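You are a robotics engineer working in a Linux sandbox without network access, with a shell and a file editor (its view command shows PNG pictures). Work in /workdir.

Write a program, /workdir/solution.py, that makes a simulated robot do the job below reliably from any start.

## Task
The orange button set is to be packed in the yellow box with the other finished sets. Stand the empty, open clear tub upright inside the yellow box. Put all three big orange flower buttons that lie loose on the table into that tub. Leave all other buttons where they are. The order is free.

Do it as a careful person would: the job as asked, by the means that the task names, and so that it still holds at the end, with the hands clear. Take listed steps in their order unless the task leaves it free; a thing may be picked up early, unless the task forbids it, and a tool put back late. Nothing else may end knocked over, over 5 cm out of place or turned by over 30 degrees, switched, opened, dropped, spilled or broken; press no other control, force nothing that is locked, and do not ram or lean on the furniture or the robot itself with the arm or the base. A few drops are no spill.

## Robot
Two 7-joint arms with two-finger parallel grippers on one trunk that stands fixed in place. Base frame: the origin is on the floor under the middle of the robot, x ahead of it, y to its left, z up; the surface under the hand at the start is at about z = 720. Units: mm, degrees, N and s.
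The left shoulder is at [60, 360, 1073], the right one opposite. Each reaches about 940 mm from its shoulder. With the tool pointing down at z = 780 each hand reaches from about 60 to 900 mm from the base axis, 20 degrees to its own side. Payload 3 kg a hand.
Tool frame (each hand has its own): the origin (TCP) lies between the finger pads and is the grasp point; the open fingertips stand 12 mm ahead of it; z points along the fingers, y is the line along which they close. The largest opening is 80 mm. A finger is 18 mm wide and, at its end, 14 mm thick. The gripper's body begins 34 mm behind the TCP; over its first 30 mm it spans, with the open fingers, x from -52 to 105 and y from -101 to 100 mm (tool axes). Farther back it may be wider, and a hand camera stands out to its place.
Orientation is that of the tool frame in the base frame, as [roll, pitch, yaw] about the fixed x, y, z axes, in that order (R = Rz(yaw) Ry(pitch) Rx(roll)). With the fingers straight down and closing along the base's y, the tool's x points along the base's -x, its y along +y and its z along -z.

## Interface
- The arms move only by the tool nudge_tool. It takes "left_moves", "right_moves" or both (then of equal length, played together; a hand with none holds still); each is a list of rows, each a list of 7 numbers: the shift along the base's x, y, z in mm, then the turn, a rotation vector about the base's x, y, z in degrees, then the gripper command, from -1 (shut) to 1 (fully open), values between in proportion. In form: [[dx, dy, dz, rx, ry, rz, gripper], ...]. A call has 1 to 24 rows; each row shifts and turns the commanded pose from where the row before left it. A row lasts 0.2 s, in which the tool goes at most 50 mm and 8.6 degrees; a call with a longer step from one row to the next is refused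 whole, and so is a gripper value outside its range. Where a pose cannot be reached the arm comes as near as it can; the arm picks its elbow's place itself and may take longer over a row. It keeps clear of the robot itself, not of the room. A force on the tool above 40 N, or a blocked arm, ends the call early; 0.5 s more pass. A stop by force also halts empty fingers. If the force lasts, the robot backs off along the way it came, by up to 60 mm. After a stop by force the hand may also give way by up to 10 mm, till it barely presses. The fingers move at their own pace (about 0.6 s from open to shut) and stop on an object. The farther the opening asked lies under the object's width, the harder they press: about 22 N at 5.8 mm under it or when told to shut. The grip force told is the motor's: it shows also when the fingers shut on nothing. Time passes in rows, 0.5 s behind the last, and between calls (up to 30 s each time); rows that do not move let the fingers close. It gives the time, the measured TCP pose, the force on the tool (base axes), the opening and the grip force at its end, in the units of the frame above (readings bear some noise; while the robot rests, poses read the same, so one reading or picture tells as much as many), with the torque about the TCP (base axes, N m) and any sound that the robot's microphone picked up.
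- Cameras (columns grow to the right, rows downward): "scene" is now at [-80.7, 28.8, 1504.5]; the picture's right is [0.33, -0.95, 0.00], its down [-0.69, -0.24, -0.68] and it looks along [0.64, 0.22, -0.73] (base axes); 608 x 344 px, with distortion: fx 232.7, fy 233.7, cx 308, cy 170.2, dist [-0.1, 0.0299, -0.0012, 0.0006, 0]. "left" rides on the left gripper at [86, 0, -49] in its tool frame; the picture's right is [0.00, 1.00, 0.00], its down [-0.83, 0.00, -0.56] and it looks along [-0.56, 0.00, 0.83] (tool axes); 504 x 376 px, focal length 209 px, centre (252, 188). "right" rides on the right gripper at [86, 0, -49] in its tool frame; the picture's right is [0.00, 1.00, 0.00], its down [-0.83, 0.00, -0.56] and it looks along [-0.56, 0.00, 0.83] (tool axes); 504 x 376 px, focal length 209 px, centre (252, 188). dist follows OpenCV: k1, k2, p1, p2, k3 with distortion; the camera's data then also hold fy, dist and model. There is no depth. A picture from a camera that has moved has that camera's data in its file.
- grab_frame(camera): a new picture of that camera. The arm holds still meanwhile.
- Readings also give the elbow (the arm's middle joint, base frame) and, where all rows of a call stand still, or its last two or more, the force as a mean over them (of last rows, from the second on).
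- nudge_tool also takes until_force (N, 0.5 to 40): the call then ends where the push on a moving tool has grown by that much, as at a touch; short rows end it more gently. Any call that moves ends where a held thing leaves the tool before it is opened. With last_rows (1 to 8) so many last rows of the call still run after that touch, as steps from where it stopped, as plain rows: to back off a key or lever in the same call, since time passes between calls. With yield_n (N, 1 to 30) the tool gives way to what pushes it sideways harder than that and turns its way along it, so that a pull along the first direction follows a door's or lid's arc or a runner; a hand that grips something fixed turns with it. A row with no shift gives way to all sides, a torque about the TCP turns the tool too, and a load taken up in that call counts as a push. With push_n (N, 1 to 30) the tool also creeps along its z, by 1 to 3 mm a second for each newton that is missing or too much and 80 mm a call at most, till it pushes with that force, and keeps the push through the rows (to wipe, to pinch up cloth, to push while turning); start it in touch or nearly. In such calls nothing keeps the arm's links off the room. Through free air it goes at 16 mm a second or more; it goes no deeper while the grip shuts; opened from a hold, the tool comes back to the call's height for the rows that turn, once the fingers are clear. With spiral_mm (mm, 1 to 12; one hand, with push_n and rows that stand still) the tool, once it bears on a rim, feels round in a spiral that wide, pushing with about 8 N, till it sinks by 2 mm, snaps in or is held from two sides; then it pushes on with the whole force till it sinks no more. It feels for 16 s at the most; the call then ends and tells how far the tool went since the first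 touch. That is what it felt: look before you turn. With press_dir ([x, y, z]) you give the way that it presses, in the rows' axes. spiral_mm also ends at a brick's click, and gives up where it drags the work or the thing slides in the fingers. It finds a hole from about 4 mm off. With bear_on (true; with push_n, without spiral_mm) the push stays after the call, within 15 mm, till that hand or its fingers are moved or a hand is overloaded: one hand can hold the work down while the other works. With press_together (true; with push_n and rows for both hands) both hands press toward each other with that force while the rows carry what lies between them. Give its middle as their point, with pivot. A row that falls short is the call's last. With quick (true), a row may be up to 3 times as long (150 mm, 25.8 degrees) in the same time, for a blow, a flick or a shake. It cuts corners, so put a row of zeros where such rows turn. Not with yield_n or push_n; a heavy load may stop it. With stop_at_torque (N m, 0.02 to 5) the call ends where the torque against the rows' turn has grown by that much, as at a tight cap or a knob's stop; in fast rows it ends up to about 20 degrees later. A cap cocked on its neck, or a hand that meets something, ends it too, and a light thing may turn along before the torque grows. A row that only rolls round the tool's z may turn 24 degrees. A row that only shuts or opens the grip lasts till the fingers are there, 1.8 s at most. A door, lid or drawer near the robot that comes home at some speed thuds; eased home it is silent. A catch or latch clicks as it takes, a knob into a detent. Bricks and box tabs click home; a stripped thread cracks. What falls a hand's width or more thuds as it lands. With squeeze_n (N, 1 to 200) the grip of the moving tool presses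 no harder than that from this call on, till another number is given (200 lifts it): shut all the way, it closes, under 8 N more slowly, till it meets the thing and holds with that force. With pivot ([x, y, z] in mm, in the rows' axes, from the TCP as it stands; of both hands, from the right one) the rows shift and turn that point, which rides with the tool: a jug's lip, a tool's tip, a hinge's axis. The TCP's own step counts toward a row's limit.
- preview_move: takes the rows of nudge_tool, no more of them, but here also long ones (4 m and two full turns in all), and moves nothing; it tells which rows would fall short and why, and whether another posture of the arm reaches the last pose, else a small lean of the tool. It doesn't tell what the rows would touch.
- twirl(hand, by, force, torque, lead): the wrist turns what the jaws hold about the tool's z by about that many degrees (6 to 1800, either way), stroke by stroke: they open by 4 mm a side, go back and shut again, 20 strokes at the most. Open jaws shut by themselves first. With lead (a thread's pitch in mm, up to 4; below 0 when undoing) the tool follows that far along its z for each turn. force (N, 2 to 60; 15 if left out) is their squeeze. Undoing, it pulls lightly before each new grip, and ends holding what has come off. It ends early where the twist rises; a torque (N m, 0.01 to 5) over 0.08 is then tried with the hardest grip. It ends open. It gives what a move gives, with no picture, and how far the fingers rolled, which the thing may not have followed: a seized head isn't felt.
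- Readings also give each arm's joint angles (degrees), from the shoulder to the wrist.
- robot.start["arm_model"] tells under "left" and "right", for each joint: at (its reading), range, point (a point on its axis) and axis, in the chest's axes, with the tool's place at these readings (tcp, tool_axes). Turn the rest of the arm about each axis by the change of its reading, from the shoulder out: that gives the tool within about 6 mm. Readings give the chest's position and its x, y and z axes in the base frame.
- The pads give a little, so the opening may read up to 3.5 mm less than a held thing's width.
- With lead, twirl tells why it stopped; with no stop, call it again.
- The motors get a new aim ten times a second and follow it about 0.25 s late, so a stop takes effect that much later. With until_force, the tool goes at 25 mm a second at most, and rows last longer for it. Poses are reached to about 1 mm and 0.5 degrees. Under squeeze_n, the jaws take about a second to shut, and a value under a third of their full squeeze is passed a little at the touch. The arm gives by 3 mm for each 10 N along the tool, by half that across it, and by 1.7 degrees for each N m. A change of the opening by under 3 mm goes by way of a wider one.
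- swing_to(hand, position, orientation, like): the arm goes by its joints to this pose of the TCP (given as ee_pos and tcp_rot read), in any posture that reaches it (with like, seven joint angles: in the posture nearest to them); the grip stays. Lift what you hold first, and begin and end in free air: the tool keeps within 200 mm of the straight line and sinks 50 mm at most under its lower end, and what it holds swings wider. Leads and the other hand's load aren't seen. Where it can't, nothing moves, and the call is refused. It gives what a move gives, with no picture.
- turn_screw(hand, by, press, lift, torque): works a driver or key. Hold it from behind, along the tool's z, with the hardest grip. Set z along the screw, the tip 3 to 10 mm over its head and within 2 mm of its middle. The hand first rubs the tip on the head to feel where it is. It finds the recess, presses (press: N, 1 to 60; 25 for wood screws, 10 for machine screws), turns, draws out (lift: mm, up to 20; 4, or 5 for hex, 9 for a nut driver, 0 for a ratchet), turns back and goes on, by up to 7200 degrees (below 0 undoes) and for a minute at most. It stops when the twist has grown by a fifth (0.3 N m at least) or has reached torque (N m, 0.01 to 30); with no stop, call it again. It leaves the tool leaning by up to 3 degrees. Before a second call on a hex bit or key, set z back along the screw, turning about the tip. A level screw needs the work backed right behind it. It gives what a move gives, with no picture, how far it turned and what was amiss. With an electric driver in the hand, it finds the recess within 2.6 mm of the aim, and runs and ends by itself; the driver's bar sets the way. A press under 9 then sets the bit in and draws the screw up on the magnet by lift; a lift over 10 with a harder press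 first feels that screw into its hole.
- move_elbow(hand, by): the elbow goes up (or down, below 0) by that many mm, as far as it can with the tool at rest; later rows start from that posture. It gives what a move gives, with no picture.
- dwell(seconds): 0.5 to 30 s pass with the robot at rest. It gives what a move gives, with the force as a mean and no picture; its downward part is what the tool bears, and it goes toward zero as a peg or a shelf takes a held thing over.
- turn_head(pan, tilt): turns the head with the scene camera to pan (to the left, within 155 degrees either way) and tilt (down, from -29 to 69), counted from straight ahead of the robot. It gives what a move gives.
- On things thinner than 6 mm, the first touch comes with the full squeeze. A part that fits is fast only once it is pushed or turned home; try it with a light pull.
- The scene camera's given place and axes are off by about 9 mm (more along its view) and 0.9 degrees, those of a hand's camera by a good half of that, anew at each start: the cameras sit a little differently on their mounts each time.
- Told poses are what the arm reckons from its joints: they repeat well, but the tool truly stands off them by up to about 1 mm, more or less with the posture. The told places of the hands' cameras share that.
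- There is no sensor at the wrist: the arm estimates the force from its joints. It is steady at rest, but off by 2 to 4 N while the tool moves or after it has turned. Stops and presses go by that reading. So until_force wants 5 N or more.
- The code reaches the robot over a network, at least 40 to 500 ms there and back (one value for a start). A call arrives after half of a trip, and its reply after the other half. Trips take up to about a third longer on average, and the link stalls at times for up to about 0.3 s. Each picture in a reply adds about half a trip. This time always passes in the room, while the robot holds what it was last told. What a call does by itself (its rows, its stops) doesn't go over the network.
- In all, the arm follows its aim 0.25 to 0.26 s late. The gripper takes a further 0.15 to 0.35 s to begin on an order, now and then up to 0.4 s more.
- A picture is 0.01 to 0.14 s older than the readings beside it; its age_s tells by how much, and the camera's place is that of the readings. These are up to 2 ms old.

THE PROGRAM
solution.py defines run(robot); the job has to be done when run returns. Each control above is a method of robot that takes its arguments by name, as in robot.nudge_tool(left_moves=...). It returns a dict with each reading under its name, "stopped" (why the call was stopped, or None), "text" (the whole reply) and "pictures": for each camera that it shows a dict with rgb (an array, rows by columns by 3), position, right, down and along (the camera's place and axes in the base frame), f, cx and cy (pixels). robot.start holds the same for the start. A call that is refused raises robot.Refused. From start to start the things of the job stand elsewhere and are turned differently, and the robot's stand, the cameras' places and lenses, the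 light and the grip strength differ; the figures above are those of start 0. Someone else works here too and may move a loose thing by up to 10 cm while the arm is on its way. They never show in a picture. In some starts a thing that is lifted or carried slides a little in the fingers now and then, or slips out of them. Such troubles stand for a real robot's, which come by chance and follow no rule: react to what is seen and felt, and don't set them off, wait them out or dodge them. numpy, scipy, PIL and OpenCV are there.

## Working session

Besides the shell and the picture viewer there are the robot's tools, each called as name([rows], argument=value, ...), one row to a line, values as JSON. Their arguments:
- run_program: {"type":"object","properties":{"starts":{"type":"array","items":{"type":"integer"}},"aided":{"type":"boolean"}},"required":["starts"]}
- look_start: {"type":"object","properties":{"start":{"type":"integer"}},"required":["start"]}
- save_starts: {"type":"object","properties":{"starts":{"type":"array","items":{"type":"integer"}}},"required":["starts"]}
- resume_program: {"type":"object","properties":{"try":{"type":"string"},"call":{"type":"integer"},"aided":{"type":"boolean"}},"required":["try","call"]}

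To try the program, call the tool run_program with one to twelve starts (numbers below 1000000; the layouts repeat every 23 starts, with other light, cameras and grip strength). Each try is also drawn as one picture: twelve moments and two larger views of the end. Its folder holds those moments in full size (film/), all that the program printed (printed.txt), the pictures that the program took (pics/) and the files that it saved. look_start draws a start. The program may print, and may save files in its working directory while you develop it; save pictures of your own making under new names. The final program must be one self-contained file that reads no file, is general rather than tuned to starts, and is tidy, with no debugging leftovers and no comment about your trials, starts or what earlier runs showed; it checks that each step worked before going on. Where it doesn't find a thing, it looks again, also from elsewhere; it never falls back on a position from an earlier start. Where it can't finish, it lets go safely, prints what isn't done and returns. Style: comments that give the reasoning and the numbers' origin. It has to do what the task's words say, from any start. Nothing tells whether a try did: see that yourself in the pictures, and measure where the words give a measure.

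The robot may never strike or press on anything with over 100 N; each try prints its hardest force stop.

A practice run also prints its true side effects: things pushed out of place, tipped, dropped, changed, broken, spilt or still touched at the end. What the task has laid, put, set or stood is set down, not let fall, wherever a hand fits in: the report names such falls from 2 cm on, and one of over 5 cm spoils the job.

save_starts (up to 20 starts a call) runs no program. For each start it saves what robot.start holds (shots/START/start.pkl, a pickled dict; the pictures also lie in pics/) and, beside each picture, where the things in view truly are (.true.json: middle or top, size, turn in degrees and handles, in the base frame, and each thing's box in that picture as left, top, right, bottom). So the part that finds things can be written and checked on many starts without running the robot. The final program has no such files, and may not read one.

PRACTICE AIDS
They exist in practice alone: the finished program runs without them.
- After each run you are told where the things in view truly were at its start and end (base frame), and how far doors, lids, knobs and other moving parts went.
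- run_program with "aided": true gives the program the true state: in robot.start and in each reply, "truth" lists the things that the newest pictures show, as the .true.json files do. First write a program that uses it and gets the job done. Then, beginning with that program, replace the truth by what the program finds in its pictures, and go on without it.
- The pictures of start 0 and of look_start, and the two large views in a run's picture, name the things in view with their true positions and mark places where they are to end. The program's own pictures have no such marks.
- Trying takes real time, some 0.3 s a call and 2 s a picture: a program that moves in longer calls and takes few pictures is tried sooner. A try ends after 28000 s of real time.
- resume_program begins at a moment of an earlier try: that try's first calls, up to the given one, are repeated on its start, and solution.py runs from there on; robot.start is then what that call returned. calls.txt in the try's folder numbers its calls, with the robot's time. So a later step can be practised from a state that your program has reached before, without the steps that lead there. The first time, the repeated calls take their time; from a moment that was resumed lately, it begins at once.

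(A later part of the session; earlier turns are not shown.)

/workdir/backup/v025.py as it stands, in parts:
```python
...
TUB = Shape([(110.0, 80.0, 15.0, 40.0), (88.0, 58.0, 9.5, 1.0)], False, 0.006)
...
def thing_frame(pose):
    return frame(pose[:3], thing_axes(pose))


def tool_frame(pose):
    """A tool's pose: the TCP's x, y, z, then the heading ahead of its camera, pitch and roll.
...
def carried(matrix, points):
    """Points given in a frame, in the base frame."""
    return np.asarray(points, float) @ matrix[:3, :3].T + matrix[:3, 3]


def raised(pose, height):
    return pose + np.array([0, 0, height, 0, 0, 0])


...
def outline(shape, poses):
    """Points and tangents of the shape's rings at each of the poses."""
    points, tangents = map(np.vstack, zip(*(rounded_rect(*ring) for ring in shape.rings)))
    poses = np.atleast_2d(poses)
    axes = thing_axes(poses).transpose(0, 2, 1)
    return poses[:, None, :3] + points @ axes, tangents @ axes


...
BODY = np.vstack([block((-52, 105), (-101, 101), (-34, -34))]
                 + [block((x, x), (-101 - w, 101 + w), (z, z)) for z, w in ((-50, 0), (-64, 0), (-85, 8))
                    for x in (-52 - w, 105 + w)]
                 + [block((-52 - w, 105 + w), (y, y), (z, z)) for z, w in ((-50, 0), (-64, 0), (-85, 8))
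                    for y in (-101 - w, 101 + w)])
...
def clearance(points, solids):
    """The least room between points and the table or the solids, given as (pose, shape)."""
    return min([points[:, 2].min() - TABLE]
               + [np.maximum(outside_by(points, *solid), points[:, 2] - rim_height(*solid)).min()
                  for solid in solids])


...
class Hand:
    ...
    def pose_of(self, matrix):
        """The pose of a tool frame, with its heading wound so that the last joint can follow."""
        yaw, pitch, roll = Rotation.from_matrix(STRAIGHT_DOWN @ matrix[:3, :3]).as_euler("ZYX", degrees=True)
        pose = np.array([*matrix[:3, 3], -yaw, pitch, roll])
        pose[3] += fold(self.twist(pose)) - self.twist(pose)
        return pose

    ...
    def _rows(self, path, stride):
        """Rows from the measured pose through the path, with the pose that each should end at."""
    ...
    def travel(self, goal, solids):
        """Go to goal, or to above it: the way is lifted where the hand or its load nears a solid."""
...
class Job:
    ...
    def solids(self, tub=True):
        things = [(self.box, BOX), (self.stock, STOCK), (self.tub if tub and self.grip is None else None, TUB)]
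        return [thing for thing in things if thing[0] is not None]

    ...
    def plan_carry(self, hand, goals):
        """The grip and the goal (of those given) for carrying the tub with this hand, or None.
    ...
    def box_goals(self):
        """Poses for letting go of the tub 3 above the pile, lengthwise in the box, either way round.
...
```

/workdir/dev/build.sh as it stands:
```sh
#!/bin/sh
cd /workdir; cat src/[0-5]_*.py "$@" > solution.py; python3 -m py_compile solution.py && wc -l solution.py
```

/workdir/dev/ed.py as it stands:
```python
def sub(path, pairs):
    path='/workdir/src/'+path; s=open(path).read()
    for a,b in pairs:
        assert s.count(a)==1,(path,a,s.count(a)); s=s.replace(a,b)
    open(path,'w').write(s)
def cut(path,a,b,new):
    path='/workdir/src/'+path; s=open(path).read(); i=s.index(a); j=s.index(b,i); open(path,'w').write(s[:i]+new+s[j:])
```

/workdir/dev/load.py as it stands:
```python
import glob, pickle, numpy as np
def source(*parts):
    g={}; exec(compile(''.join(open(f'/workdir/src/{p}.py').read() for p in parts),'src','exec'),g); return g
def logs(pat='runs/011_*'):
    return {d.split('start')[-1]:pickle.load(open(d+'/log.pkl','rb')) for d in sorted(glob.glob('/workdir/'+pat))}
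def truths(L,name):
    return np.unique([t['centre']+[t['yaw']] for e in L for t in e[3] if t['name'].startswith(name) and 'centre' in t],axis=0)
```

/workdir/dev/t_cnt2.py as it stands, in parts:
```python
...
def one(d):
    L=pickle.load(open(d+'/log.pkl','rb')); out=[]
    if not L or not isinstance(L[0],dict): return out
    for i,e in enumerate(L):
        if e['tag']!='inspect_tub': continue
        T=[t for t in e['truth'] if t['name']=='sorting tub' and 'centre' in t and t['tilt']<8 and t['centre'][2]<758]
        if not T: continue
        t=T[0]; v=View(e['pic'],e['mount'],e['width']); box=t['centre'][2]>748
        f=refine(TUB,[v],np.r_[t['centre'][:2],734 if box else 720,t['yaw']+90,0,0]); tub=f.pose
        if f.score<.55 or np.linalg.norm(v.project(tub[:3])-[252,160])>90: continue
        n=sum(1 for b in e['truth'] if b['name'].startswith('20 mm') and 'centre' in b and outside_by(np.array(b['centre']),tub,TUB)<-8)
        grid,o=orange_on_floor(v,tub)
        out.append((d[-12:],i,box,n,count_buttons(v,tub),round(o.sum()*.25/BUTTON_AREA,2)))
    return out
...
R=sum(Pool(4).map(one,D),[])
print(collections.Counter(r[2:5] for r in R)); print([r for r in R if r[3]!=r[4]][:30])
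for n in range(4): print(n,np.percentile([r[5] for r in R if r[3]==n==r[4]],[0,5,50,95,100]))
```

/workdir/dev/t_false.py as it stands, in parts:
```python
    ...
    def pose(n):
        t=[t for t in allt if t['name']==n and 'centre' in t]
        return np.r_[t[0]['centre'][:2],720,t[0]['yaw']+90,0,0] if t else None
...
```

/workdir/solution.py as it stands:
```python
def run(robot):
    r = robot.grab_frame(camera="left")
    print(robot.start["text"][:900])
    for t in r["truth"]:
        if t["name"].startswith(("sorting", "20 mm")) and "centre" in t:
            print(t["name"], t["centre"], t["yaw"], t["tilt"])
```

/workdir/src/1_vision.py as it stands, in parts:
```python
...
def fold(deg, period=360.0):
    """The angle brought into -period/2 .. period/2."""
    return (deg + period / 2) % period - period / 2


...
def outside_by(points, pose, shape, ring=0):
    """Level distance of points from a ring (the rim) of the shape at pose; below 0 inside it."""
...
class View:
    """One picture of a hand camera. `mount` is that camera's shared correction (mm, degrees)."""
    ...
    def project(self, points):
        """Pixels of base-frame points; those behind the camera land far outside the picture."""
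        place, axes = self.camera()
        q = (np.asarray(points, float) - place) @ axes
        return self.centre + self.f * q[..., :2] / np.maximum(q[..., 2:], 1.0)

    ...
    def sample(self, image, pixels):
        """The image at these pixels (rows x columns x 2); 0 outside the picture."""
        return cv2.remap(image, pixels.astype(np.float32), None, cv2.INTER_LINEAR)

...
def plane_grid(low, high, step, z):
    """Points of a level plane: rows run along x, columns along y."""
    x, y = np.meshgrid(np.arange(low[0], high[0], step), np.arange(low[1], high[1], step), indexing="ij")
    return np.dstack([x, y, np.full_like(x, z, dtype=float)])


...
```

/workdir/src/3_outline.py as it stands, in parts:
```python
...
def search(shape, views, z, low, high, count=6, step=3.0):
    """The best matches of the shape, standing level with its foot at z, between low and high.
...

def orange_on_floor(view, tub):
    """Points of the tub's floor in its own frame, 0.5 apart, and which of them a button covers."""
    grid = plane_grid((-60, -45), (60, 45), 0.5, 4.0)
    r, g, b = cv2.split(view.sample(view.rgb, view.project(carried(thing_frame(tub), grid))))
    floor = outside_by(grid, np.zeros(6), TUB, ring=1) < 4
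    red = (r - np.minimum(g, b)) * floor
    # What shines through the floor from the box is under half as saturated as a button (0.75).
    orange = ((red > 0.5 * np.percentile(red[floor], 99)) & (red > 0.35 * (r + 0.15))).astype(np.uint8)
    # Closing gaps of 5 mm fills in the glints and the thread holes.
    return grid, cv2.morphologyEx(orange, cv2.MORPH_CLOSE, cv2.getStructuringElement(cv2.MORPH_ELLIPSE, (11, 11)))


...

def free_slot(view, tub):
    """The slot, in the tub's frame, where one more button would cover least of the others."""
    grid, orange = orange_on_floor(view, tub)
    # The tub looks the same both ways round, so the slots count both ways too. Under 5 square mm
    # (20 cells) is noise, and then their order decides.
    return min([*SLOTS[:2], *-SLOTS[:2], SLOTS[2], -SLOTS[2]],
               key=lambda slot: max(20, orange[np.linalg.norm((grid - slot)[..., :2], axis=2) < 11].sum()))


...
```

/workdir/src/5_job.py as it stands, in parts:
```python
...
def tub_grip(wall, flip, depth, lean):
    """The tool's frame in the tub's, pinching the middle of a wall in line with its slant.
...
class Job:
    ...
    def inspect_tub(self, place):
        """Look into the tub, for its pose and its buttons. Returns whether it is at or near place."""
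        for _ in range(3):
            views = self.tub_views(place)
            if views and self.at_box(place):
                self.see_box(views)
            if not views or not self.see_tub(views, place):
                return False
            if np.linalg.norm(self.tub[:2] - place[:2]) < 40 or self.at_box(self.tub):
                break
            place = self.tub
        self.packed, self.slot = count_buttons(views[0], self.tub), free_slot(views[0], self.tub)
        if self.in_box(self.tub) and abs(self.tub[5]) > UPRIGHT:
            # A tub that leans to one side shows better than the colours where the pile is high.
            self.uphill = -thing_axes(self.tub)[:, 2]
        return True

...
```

```bash
cd /workdir; python3 - <<'E'
import pickle
s=pickle.load(open('shots/0/start.pkl','rb'))
import pprint; pprint.pprint(s['arm_model']['left'],width=170)
E
for r in runs/017_* runs/024_*; do echo $r; grep -A12 "> pick_tub" $r/notes.txt | grep -E "left \[" | grep -E " w [1-3]\.[0-9]" | sed 's/  */ /g' | cut -c1-120 | tail -3; done
```

```text
{'at': [12.04, 4.51, 6.07, 112.91, -0.52, 62.61, 18.34],
 'axis': [[0.0, 0.0, -1.0],
          [0.2086, 0.978, 0.0],
          [-0.0768, 0.0164, -0.9969],
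          [0.3105, 0.9506, -0.0083],
          [-0.8428, 0.2793, 0.46],
          [0.3144, 0.9493, -0.0003],
          [0.0001, 0.0003, 1.0]],
 'point': [[60.0, 360.0, 0.0], [60.0, 360.0, 0.0], [84.3, 354.8, 315.0], [162.4, 329.2, 308.6], [522.4, 210.8, 205.2], [522.4, 210.8, 205.2], [605.9, 183.1, 98.2]],
 'range': [[-164.0, 164.0], [-99.0, 99.0], [-164.0, 164.0], [6.0, 174.0], [-164.0, 164.0], [-33.0, 179.0], [-209.0, 119.0]],
 'slides': [False, False, False, False, False, False, False],
 'tcp': [605.9, 183.1, -1.8],
 'tool_axes': [[-1.0, -0.0002, 0.0001], [-0.0002, 1.0, -0.0002], [-0.0001, -0.0003, -1.0]]}
runs/017_start0
 187.6 left [ 362.4 -47.3 760.5 -171.9 0.1 -9. ] w 2.3 q [ 26 32 19 136 -35 8 -95] 
 188.8 left [ 361.8 -46.5 780. -171.9 0.1 -8.9] w 2.3 q [ 23 29 23 137 -33 10 -96] 
 192.3 left [589. 182. 855.9 -86.5 0.2 -9.5] w 2.3 q [ 12 20 6 131 -16 21 -55] 
runs/017_start1
 164.1 left [335. -90.5 758.9 -13.7 0.1 -9. ] w 2.4 q [ 50 33 8 124 -21 32 62] 
 165.4 left [335.1 -90.8 778.8 -13.7 0.1 -8.9] w 2.4 q [ 50 30 9 125 -20 33 62] 
 169.2 left [615.3 115.8 856.3 -86.6 -0.3 -9.2] w 2.1 q [ 7 26 16 120 -24 27 -44] 
runs/017_start10
 155.3 left [ 300. 15.1 759.9 -183.4 0. -9.1] w 2.5 q [ 37 24 16 153 7 -3 -139] 
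 156.5 left [ 300. 15.2 779.7 -183.4 0. -8.9] w 2.2 q [ 36 20 18 154 7 0 -138] 
 160.7 left [615.1 165.8 856.5 -86.6 -0.2 -9.3] w 2.2 q [ 48 26 -27 125 19 24 -79] 
runs/017_start2
 269.7 left [ 274.7 58.8 760.4 -179.2 0. -9.2] w 2.2 q [ 31 22 26 160 27 -9 -152] 
 270.7 left [ 274.4 58.9 779.8 -179.3 0. -9.1] w 2.2 q [ 31 17 27 162 27 -5 -151] 
 274.3 left [615.4 165.8 856.7 -86.9 0. -9.2] w 2.2 q [ 57 28 -35 124 27 26 -85] 
runs/017_start22
 254.8 left [355.6 11.1 760.5 -33.2 0.2 -9.1] w 2.1 q [ 29 27 18 138 -44 24 54] 
 256.1 left [355.7 11.4 779.6 -33.2 0.2 -9. ] w 2.1 q [ 27 24 20 140 -41 26 51] 
 259.7 left [614.2 165.7 856.6 -87.1 -0.2 -9.1] w 2.1 q [-11 26 29 124 -34 28 -43] 
runs/017_start3
 122.8 left [ 368. 31. 759.9 -110.9 0. -9.1] w 2.2 q [ 43 26 -3 144 -48 2 -23] 
 123.8 left [ 367.3 32. 779.7 -110.8 -0. -9. ] w 2.2 q [ 39 22 2 146 -45 5 -26] 
 126.1 left [539.6 153.9 856. -86.4 0.1 -9.1] w 2.2 q [ 12 16 10 138 -20 20 -47] 
runs/017_start5
 151.6 left [309.4 -13.6 760.5 -69.4 -0.1 -9.3] w 2.2 q [ 44 25 8 142 -50 16 30] 
 152.9 left [309.7 -13.7 779.7 -69.4 -0.1 -9.1] w 2.2 q [ 42 22 11 143 -46 18 26] 
 156.6 left [618.9 147. 856.6 -83. 0. -9.1] w 2.2 q [ 3 26 17 122 -25 27 -43] 
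runs/017_start8
 138.8 left [ 318.4 -133.7 760.6 -93.1 -0.2 -8.8] w 1.9 q [ 45 35 15 123 -44 23 4] 
 139.9 left [ 318.3 -132.6 779.5 -93.1 -0.2 -8.6] w 1.9 q [ 44 32 17 125 -41 24 2] 
 144.1 left [665.5 164.7 856.8 -86.5 0.2 -9.3] w 1.9 q [ 0 31 19 114 -26 30 -50] 
runs/024_start11
 151.5 left [ 320.3 -94.2 753.1 -106.4 0. -9.2] w 2.6 q [ 54 32 3 131 -38 12 -13] 
 152.8 left [ 320. -93.9 772.1 -106.4 0. -9. ] w 2.5 q [ 52 29 6 133 -36 14 -15] 
 156.6 left [569.1 216.7 853.2 -87.2 0. -6.1] w 2.5 q [ 2 17 12 135 -14 23 -61] 
runs/024_start12
 196.3 left [700.5 137.8 778.8 -85.8 5.5 6.4] w 2.3 q [ 1 53 24 86 -26 56 -51] 
 197.6 left [700. 138.2 798.4 -85.8 5.5 6.4] w 2.3 q [ 0 51 24 86 -26 57 -52] 
 199.4 left [721.2 170.2 860.6 -85.7 -7.7 9. ] w 2.0 q [-12 47 32 87 -16 58 -64] ['heard:thud']
runs/024_start13
 130.6 left [ 210.7 26.3 752.5 -117.2 0.2 -9.3] w 2.4 q [ 52 23 2 149 -93 5 30] 
 131.7 left [ 210.4 26.3 771.7 -117.2 0.2 -9.2] w 2.4 q [ 51 18 4 153 -83 6 19] 
 135.7 left [568.5 215. 853.5 -87.2 0. -6.2] w 2.4 q [ -6 18 21 135 -20 23 -56] 
runs/024_start16
 135.6 left [424.9 38.7 752.3 9.3 -0.1 9.2] w 2.6 q [ 32 29 10 141 16 4 34] 
 136.7 left [423.9 38.6 771.6 9.3 0. 8.8] w 2.6 q [ 33 26 9 142 16 6 35] 
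runs/024_start19
 166.2 left [ 343. 4.7 752.9 -184.8 0.1 -9.1] w 2.6 q [ 33 27 15 146 0 1 -138] 
 167.5 left [ 343. 4.8 772.1 -184.8 0.2 -8.8] w 2.6 q [ 34 24 16 148 3 3 -140] 
 171.3 left [617.7 116.9 852.9 -86.8 -0.2 -6.2] w 2.6 q [ 46 28 -22 119 15 30 -72] 
runs/024_start20
 122.0 left [472. -39.1 752.5 4.1 -0.1 9.1] w 2.6 q [ 35 36 8 124 6 14 40] 
 123.0 left [472.7 -39. 772.6 4.1 -0.1 8.8] w 2.6 q [ 36 33 8 125 6 16 40] 
 126.3 left [715.6 121.9 852.7 -86.6 0. 6.1] w 2.6 q [ 4 46 19 84 -14 58 -60] 
runs/024_start6
 136.0 left [209. -2.4 752.3 -21.5 -0.2 -9.1] w 2.7 q [ 65 22 1 149 -25 17 69] 
 137.2 left [209. -2.3 772.2 -21.6 -0.2 -8.9] w 2.7 q [ 63 18 3 151 -23 19 67] 
 141.5 left [568.1 215.9 853.7 -86.9 0.4 -5.8] w 2.7 q [ 5 17 10 135 -13 23 -61] 
runs/024_start7
 141.8 left [513.3 -80.7 752.4 -28.1 0. -9.4] w 2.4 q [ 47 44 -1 103 -14 36 29] 
 142.9 left [513. -80.2 772.1 -28.1 0. -9.1] w 2.4 q [ 46 42 -1 104 -13 38 28] 
 145.9 left [667.3 166. 853.3 -86.2 -0.2 -6.1] w 2.4 q [ 7 31 11 112 -14 33 -58] 
```

```bash
cd /workdir; cp backup/v025.py solution.py; cd dev; cat > t_way.py <<'E'
from load import *
import types
np.set_printoptions(suppress=True, precision=1, linewidth=150)
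g=source('0_head','1_vision','2_calib','3_outline','4_hand','5_job'); globals().update(g)
start=pickle.load(open('/workdir/shots/0/start.pkl','rb'))
job=Job(types.SimpleNamespace(start=start)); h=job.hands['left']
def go(box,tub,up):
    job.box=np.r_[box[:2],720,box[2],0,0]; job.tub=np.array(tub,float); job.uphill=np.array([0,up,0.]); job.grip=None
    grip,goal=job.plan_carry(h,job.box_goals())
    h.pose=raised(h.pose_of(thing_frame(job.tub)@grip),20); job.grip=grip; h.opening=0
    h.load = carried(np.linalg.inv(grip), outline(TUB, raised(np.zeros(6), -9))[0][0])
    true=carried(np.linalg.inv(grip), outline(TUB, np.zeros(6))[0][0])
    def move(*path,stride=49.,**k):
        rows,poses=h._rows(path,stride)
        for r,p in zip(rows,poses):
            P=carried(tool_frame(p),true)
            print(p,np.array(r[:6]),round(clearance(P,job.solids())),round(clearance(carried(tool_frame(p),BODY),job.solids())))
    h.move=move
    h.travel(h.pose_of(thing_frame(goal)@grip),job.solids())
go((590,170,4),(417,14,720,-22,0,0),-1); print(); go((668,154,3),(378,-9,720,-63,0,0),1)
E
python3 t_way.py
```

```text
[ 392.9   42.9  810.4 -108.8    0.    -8.6] [22.9  9.8 38.3  0.1  0.4  3.2] 47 45
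[ 415.6   54.2  850.  -105.5    0.    -8.2] [22.7 11.3 39.5  0.1  0.4  3.2] 36 77
[ 438.    67.1  850.6 -102.3    0.    -7.9] [22.4 12.9  0.6  0.1  0.4  3.2] 17 76
[460.   81.4 851.2 -99.    0.   -7.5] [22.  14.4  0.6  0.1  0.4  3.2] 17 75
[481.5  97.3 851.8 -95.8   0.   -7.1] [21.5 15.9  0.6  0.   0.4  3.2] 17 74
[502.4 114.6 852.4 -92.5   0.   -6.7] [20.9 17.3  0.6  0.   0.4  3.2] 17 74
[522.6 133.4 853.  -89.3   0.   -6.4] [20.2 18.8  0.6  0.   0.4  3.2] 17 75
[542.  153.6 853.  -86.    0.   -6. ] [19.4 20.2  0.  -0.   0.4  3.2] 16 75
[542.  153.6 853.  -86.    0.   -6. ] [0. 0. 0. 0. 0. 0.] 16 75

[ 379.1   39.9  772.5 -147.     0.    -8.7] [24.1  3.7  0.4  0.2  0.1  6. ] 21 71
[ 403.5   45.2  772.8 -141.     0.    -8.5] [24.4  5.2  0.4  0.2  0.2  6. ] 21 50
[ 428.    52.   773.2 -135.     0.    -8.2] [24.5  6.8  0.4  0.2  0.2  6. ] 21 20
[ 452.6   60.4  811.4 -129.     0.    -7.9] [24.6  8.4 38.2  0.2  0.2  6. ] 55 44
[ 477.1   70.4  850.8 -123.     0.    -7.6] [24.6 10.  39.4  0.2  0.2  6. ] 36 76
[ 501.6   82.   851.2 -117.     0.    -7.4] [24.4 11.6  0.4  0.1  0.2  6. ] 17 75
[ 525.8   95.2  851.7 -111.     0.    -7.1] [24.2 13.2  0.4  0.1  0.2  6. ] 16 75
[ 549.7  110.1  852.1 -105.     0.    -6.8] [23.9 14.9  0.4  0.1  0.3  6. ] 16 75
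[573.1 126.6 852.6 -99.    0.   -6.5] [23.5 16.5  0.4  0.1  0.3  6. ] 16 75
[596.1 144.7 853.  -93.    0.   -6.3] [22.9 18.1  0.4  0.   0.3  6. ] 16 75
[618.4 164.4 853.  -87.    0.   -6. ] [22.3 19.7  0.   0.   0.3  6. ] 16 75
[618.4 164.4 853.  -87.    0.   -6. ] [0. 0. 0. 0. 0. 0.] 16 75
```

```bash
cd /workdir; cat > dev/x_way.py <<'E'


def run(robot):
    np.set_printoptions(suppress=True, precision=1, linewidth=170)
    job = Job(robot); h = job.hands["left"]; h.opening = 0.0
    def show(tag):
        r = robot.grab_frame(camera="left")
        T = [t for t in r["truth"] if t["name"].startswith("sorting") and "centre" in t][0]
        inv = np.linalg.inv(tool_frame(h.pose))
        print(tag, r["t"], np.round(h.joints), "tub", carried(inv, T["centre"]), T["tilt"], [carried(inv, t["centre"]).round().tolist() for t in r["truth"] if t["name"].startswith("20 mm") and "centre" in t])
    p0 = h.pose.copy(); show("0")
    job.box = np.array([590, 170, 720, 4, 0, 0.]); job.grip = grip = tub_grip(180, [f for f in (1, -1) if abs(fold(h.pose_of(thing_frame(np.array([417, 14, 720, -22, 0, 0.])) @ tub_grip(180, f, 8, 0))[3] - p0[3])) < 20][0], 8, 0)
    h.load = carried(np.linalg.inv(grip), outline(TUB, raised(np.zeros(6), -9))[0][0])
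    goal = np.array([543, 155, 776.2, -86.3, 0, -6])
    for k in range(3):
        h.travel(goal, job.solids()); show("there")
        h.travel(p0, job.solids()); h.move(p0); show("back")
E
dev/build.sh dev/x_way.py
```

```text
1302 solution.py
```

resume_program(try="025_start808", call=76, aided=true)

```text
start 808: the program crashed; ended at 132 s after 1 calls; force stops 0; side effects: sorting tub is still touched; picture: runs/028_start808/film.png
truly, at the start (base frame, mm): sorting tub middle [417.0, 14.0, 740.0], turned -112.0 degrees; yellow box top [590.0, 170.0, 722.0], turned 94.0 degrees; 20 mm spare flower button middle [446.0, -82.0, 722.0], turned 158.0 degrees; 20 mm spare flower button middle [382.0, 141.0, 722.0], turned 65.0 degrees; 20 mm spare flower button middle [245.0, -46.0, 722.0], turned 65.0 degrees; yellow box middle [590.0, 170.0, 761.0], turned 94.0 degrees; 12 mm button middle [540.0, 168.0, 733.0], turned 104.0 degrees; 12 mm button middle [544.0, 179.0, 731.0], turned 91.0 degrees; green button bag middle [543.0, 169.0, 732.0], its own corners [[569.0, 128.0, 738.0], [592.0, 173.0, 729.0], [522.0, 208.0, 726.0], [499.0, 163.0, 736.0]], 100% lying open; 12 mm button middle [555.0, 176.0, 731.0], turned 93.0 degrees; 12 mm button middle [558.0, 165.0, 733.0], turned 112.0 degrees; 12 mm button middle [554.0, 154.0, 735.0], turned 94.0 degrees; 12 mm flower button middle [525.0, 169.0, 729.0], turned 122.0 degrees; 12 mm flower button middle [524.0, 180.0, 727.0], turned 110.0 degrees; 12 mm domed button middle [573.0, 191.0, 729.0], turned 104.0 degrees; 12 mm button middle [568.0, 171.0, 730.0], turned 112.0 degrees
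truly, at the end (base frame, mm): sorting tub middle [419.0, 14.0, 759.0], turned -111.0 degrees; 20 mm spare flower button middle [432.0, 31.0, 743.0], turned 123.0 degrees; 20 mm spare flower button middle [407.0, 18.0, 743.0], turned 94.0 degrees; 20 mm spare flower button middle [418.0, 1.0, 743.0], turned 124.0 degrees; yellow box middle [590.0, 170.0, 761.0], turned 94.0 degrees; empty zip bag middle [638.0, 32.0, 721.0], its own corners [[641.0, 81.0, 721.0], [596.0, 56.0, 720.0], [632.0, -12.0, 721.0], [678.0, 12.0, 721.0]], 100% lying open; empty zip bag middle [655.0, 35.0, 721.0], its own corners [[609.0, 18.0, 720.0], [650.0, -14.0, 720.0], [697.0, 48.0, 720.0], [656.0, 80.0, 721.0]], 100% lying open; empty zip bag middle [646.0, -42.0, 721.0], its own corners [[601.0, -61.0, 721.0], [644.0, -91.0, 721.0], [688.0, -27.0, 721.0], [646.0, 3.0, 724.0]], 100% lying open; 18 mm spare button middle [480.0, -240.0, 722.0], turned -90.0 degrees; 15 mm domed button middle [585.0, -489.0, 727.0], turned -26.0 degrees; empty zip bag middle [669.0, 34.0, 723.0], its own corners [[655.0, 81.0, 722.0], [621.0, 42.0, 725.0], [680.0, -9.0, 722.0], [714.0, 30.0, 721.0]], 100% lying open; 15 mm button middle [598.0, -476.0, 730.0], turned 48.0 degrees; 15 mm flower button middle [601.0, -434.0, 733.0], turned -57.0 degrees; 12.5 mm domed button middle [604.0, -454.0, 730.0], turned 135.0 degrees; 15 mm flower button middle [618.0, -463.0, 733.0], turned -81.0 degrees; 12.5 mm button middle [571.0, -384.0, 722.0], turned -70.0 degrees
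Traceback (most recent call last):
  File "solution.py", line 1296, in run
    p0 = h.pose.copy(); show("0")
                        ~~~~^^^^^
  File "solution.py", line 1295, in show
    print(tag, r["t"], np.round(h.joints), "tub", carried(inv, T["centre"]), T["tilt"], [carried(inv, t["centre"]).round().tolist() for t in r["truth"] if t["name"].startswith("20 mm") and "centre" in t])
               ~^^^^^
KeyError: 't'
```

```bash
cd /workdir; sed -i 's/print(tag, r\["t"\], /print(tag, /' dev/x_way.py; dev/build.sh dev/x_way.py
```

```text
1302 solution.py
```

resume_program(try="025_start808", call=76, aided=true)

```text
start 808: the program ran to its end; ended at 151 s after 16 calls; force stops 0; side effects: sorting tub is still touched; picture: runs/029_start808/film.png
truly, at the start (base frame, mm): sorting tub middle [417.0, 14.0, 740.0], turned -112.0 degrees; yellow box top [590.0, 170.0, 722.0], turned 94.0 degrees; 20 mm spare flower button middle [446.0, -82.0, 722.0], turned 158.0 degrees; 20 mm spare flower button middle [382.0, 141.0, 722.0], turned 65.0 degrees; 20 mm spare flower button middle [245.0, -46.0, 722.0], turned 65.0 degrees; yellow box middle [590.0, 170.0, 761.0], turned 94.0 degrees; 12 mm button middle [540.0, 168.0, 733.0], turned 104.0 degrees; 12 mm button middle [544.0, 179.0, 731.0], turned 91.0 degrees; green button bag middle [543.0, 169.0, 732.0], its own corners [[569.0, 128.0, 738.0], [592.0, 173.0, 729.0], [522.0, 208.0, 726.0], [499.0, 163.0, 736.0]], 100% lying open; 12 mm button middle [555.0, 176.0, 731.0], turned 93.0 degrees; 12 mm button middle [558.0, 165.0, 733.0], turned 112.0 degrees; 12 mm button middle [554.0, 154.0, 735.0], turned 94.0 degrees; 12 mm flower button middle [525.0, 169.0, 729.0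], turned 122.0 degrees; 12 mm flower button middle [524.0, 180.0, 727.0], turned 110.0 degrees; 12 mm domed button middle [573.0, 191.0, 729.0], turned 104.0 degrees; 12 mm button middle [568.0, 171.0, 730.0], turned 112.0 degrees
truly, at the end (base frame, mm): sorting tub middle [419.0, 15.0, 758.0], turned -111.0 degrees; 20 mm spare flower button middle [464.0, 18.0, 748.0], turned 112.0 degrees; 20 mm spare flower button middle [434.0, 7.0, 742.0], turned 94.0 degrees; 20 mm spare flower button middle [447.0, -10.0, 741.0], turned 123.0 degrees; yellow box middle [590.0, 170.0, 761.0], turned 94.0 degrees; empty zip bag middle [638.0, 32.0, 721.0], its own corners [[641.0, 81.0, 721.0], [596.0, 56.0, 720.0], [632.0, -12.0, 721.0], [678.0, 12.0, 721.0]], 100% lying open; empty zip bag middle [655.0, 35.0, 721.0], its own corners [[609.0, 18.0, 720.0], [650.0, -14.0, 720.0], [697.0, 48.0, 720.0], [656.0, 80.0, 721.0]], 100% lying open; empty zip bag middle [646.0, -42.0, 721.0], its own corners [[601.0, -61.0, 721.0], [644.0, -91.0, 721.0], [688.0, -27.0, 721.0], [646.0, 3.0, 724.0]], 100% lying open; 18 mm spare button middle [480.0, -240.0, 722.0], turned -90.0 degrees; 15 mm domed button middle [585.0, -489.0, 727.0], turned -26.0 degrees; empty zip bag middle [669.0, 34.0, 723.0], its own corners [[655.0, 81.0, 722.0], [621.0, 42.0, 725.0], [680.0, -9.0, 722.0], [714.0, 30.0, 721.0]], 100% lying open; 15 mm button middle [598.0, -476.0, 730.0], turned 48.0 degrees; 12.5 mm flower button middle [587.0, -437.0, 728.0], turned -12.0 degrees; 15 mm flower button middle [601.0, -434.0, 733.0], turned -57.0 degrees; 12.5 mm domed button middle [593.0, -448.0, 727.0], turned 167.0 degrees; 12.5 mm domed button middle [604.0, -454.0, 730.0], turned 135.0 degrees
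0 [ 44.  23.  -3. 146. -41.   3. -29.] tub [ 1.3 49.2 21.8] 1 [[22.0, 53.0, 38.0], [1.0, 34.0, 36.0], [-11.0, 50.0, 38.0]]
there [ 14.  16.   9. 136. -14.  22. -52.] tub [ 1.3 48.8 21.8] 4 [[20.0, 87.0, 38.0], [-1.0, 62.0, 40.0], [-12.0, 86.0, 39.0]]
back [ 44.  23.  -3. 146. -41.   4. -29.] tub [ 1.6 48.4 21.4] 1 [[20.0, 88.0, 39.0], [-1.0, 61.0, 41.0], [-12.0, 86.0, 39.0]]
there [ 13.  16.   9. 136. -13.  22. -53.] tub [ 1.6 48.9 22. ] 4 [[20.0, 88.0, 39.0], [-1.0, 63.0, 41.0], [-12.0, 86.0, 39.0]]
back [ 42.  23.  -2. 146. -45.   3. -26.] tub [ 1.6 48.6 22.2] 1 [[20.0, 88.0, 39.0], [-1.0, 62.0, 41.0], [-12.0, 81.0, 44.0]]
there [ 12.  16.  10. 136. -14.  23. -52.] tub [ 1.9 48.6 22.2] 4 [[20.0, 87.0, 39.0], [-1.0, 63.0, 41.0], [-12.0, 81.0, 45.0]]
back [ 40.  23.   0. 146. -44.   4. -26.] tub [ 1.4 48.4 22.1] 1 [[20.0, 87.0, 38.0], [-1.0, 63.0, 40.0], [-12.0, 80.0, 44.0]]
```

```bash
cd /workdir/dev; python3 - <<'E'
from ed import *
cut('3_outline.py','def orange_on_floor','def free_slot','''def orange_on_floor(view, tub, margin=4.0):
    """Points of the tub's floor and a margin (its own frame, 0.5 apart), and which a button covers."""
    grid = plane_grid((-60, -45), (60, 45), 0.5, 4.0)
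    r, g, b = cv2.split(view.sample(view.rgb, view.project(carried(thing_frame(tub), grid))))
    floor = outside_by(grid, np.zeros(6), TUB, ring=1) < margin
    hue = (g - b) / np.maximum(r - b, 1e-3)
    red = (r - b) * (floor & (ORANGE_HUE[0] < hue) & (hue < ORANGE_HUE[1]))
    # What shines through the floor from the box is under half as saturated as a button (0.75).
    orange = ((red > 0.5 * np.percentile(red[floor], 99)) & (red > 0.35 * (r + 0.15))).astype(np.uint8)
    # Closing gaps of 5 mm fills in the glints and the thread holes.
    return grid, cv2.morphologyEx(orange, cv2.MORPH_CLOSE, cv2.getStructuringElement(cv2.MORPH_ELLIPSE, (11, 11)))


def count_buttons(views, tub, before):
    """How many big flowers are in the tub. It goes by area, as they may touch each other.

    One that leans on the wall shows only a part of its area, and so may one on the table just
    outside. Such parts count, from 0.15 up, only as far as they keep the count as it was before.
    """
    def areas(view, margin):
        covered = orange_on_floor(view, tub, margin)[1]
        contours = cv2.findContours(covered, cv2.RETR_EXTERNAL, cv2.CHAIN_APPROX_SIMPLE)[0]
        return np.array([0.25 * cv2.contourArea(contour) / BUTTON_AREA for contour in contours])

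    flat = np.round(areas(views[0], 4.0)).sum()
    with_leaning = max(np.ceil(areas(view, 15.0) - 0.15).sum() for view in views)
    return int(max(flat, min(before, with_leaning)))


''')
sub('5_job.py',[("count_buttons(views[0], self.tub), free_slot","count_buttons(views, self.tub, self.packed), free_slot")])
s=open('t_cnt2.py').read().replace("count_buttons(v,tub),round","count_buttons([v],tub,0),count_buttons([v],tub,9),round").replace("r[2:5]","r[2:6]").replace("r[5] for","r[6] for").replace("r[3]!=r[4]][:30]","r[3]!=r[5]][:30]").replace("round(o.sum()*.25/BUTTON_AREA,2)","float(round(o.sum()*.25/BUTTON_AREA,2))")
open('t_cnt2.py','w').write(s)
E
python3 t_cnt2.py; cat > t_808.py <<'E'
from load import *
import json
from PIL import Image
g=source('0_head','1_vision','2_calib','3_outline','4_hand','5_job'); globals().update(g)
def view(n):
    p=json.load(open(f'/workdir/runs/025_start808/pics/{n}.json')); p['rgb']=np.array(Image.open(f'/workdir/runs/025_start808/pics/{n}.png').convert('RGB')); return View(p,np.zeros(6),80)
for n in ('106_left','109_left','138_left','140_left'):
    v=view(n); f=search(TUB,[v],735,(560,120),(630,190))[0]; print(f, count_buttons([v],f.pose,0), count_buttons([v],f.pose,9))
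E
python3 t_808.py
```

```text
Counter({(False, 0, 0, 0): 63, (False, 3, 3, 3): 48, (False, 1, 1, 1): 39, (False, 2, 2, 2): 39, (True, 3, 3, 3): 38, (False, 3, 2, 3): 8, (False, 2, 1, 2): 5, (True, 3, 2, 2): 2, (True, 3, 2, 3): 2, (True, 2, 1, 2): 2, (False, 3, 2, 2): 1})
[('/015_start14', 24, False, 3, 2, 2, 1.89), ('/015_start14', 38, True, 3, 2, 2, 1.95), ('/015_start14', 39, True, 3, 2, 2, 1.98)]
0 [0. 0. 0. 0. 0.]
1 [0.98  0.98  1.03  1.061 1.07 ]
2 [1.84  1.899 1.97  2.051 2.07 ]
3 [2.56   2.77   2.96   3.1675 3.24  ]
Fit(pose=array([591.4, 160.9, 735. ,   4.7,   0. ,   0. ]), score=0.7248879159613766) 1 3
Fit(pose=array([588.6, 160.3, 735. ,   5.3,   0. ,   0. ]), score=0.6427413157558347) 1 3
Fit(pose=array([591.3, 161. , 735. ,   4.7,   0. ,   0. ]), score=0.738190095435575) 1 3
Fit(pose=array([588.5, 160.2, 735. ,   5. ,   0. ,   0. ]), score=0.6444935902970166) 1 3
```

```bash
cd /workdir; dev/build.sh; awk 'length>120{print FILENAME":"FNR": "length}' solution.py; cp solution.py backup/v030.py
```

```text
1296 solution.py
```

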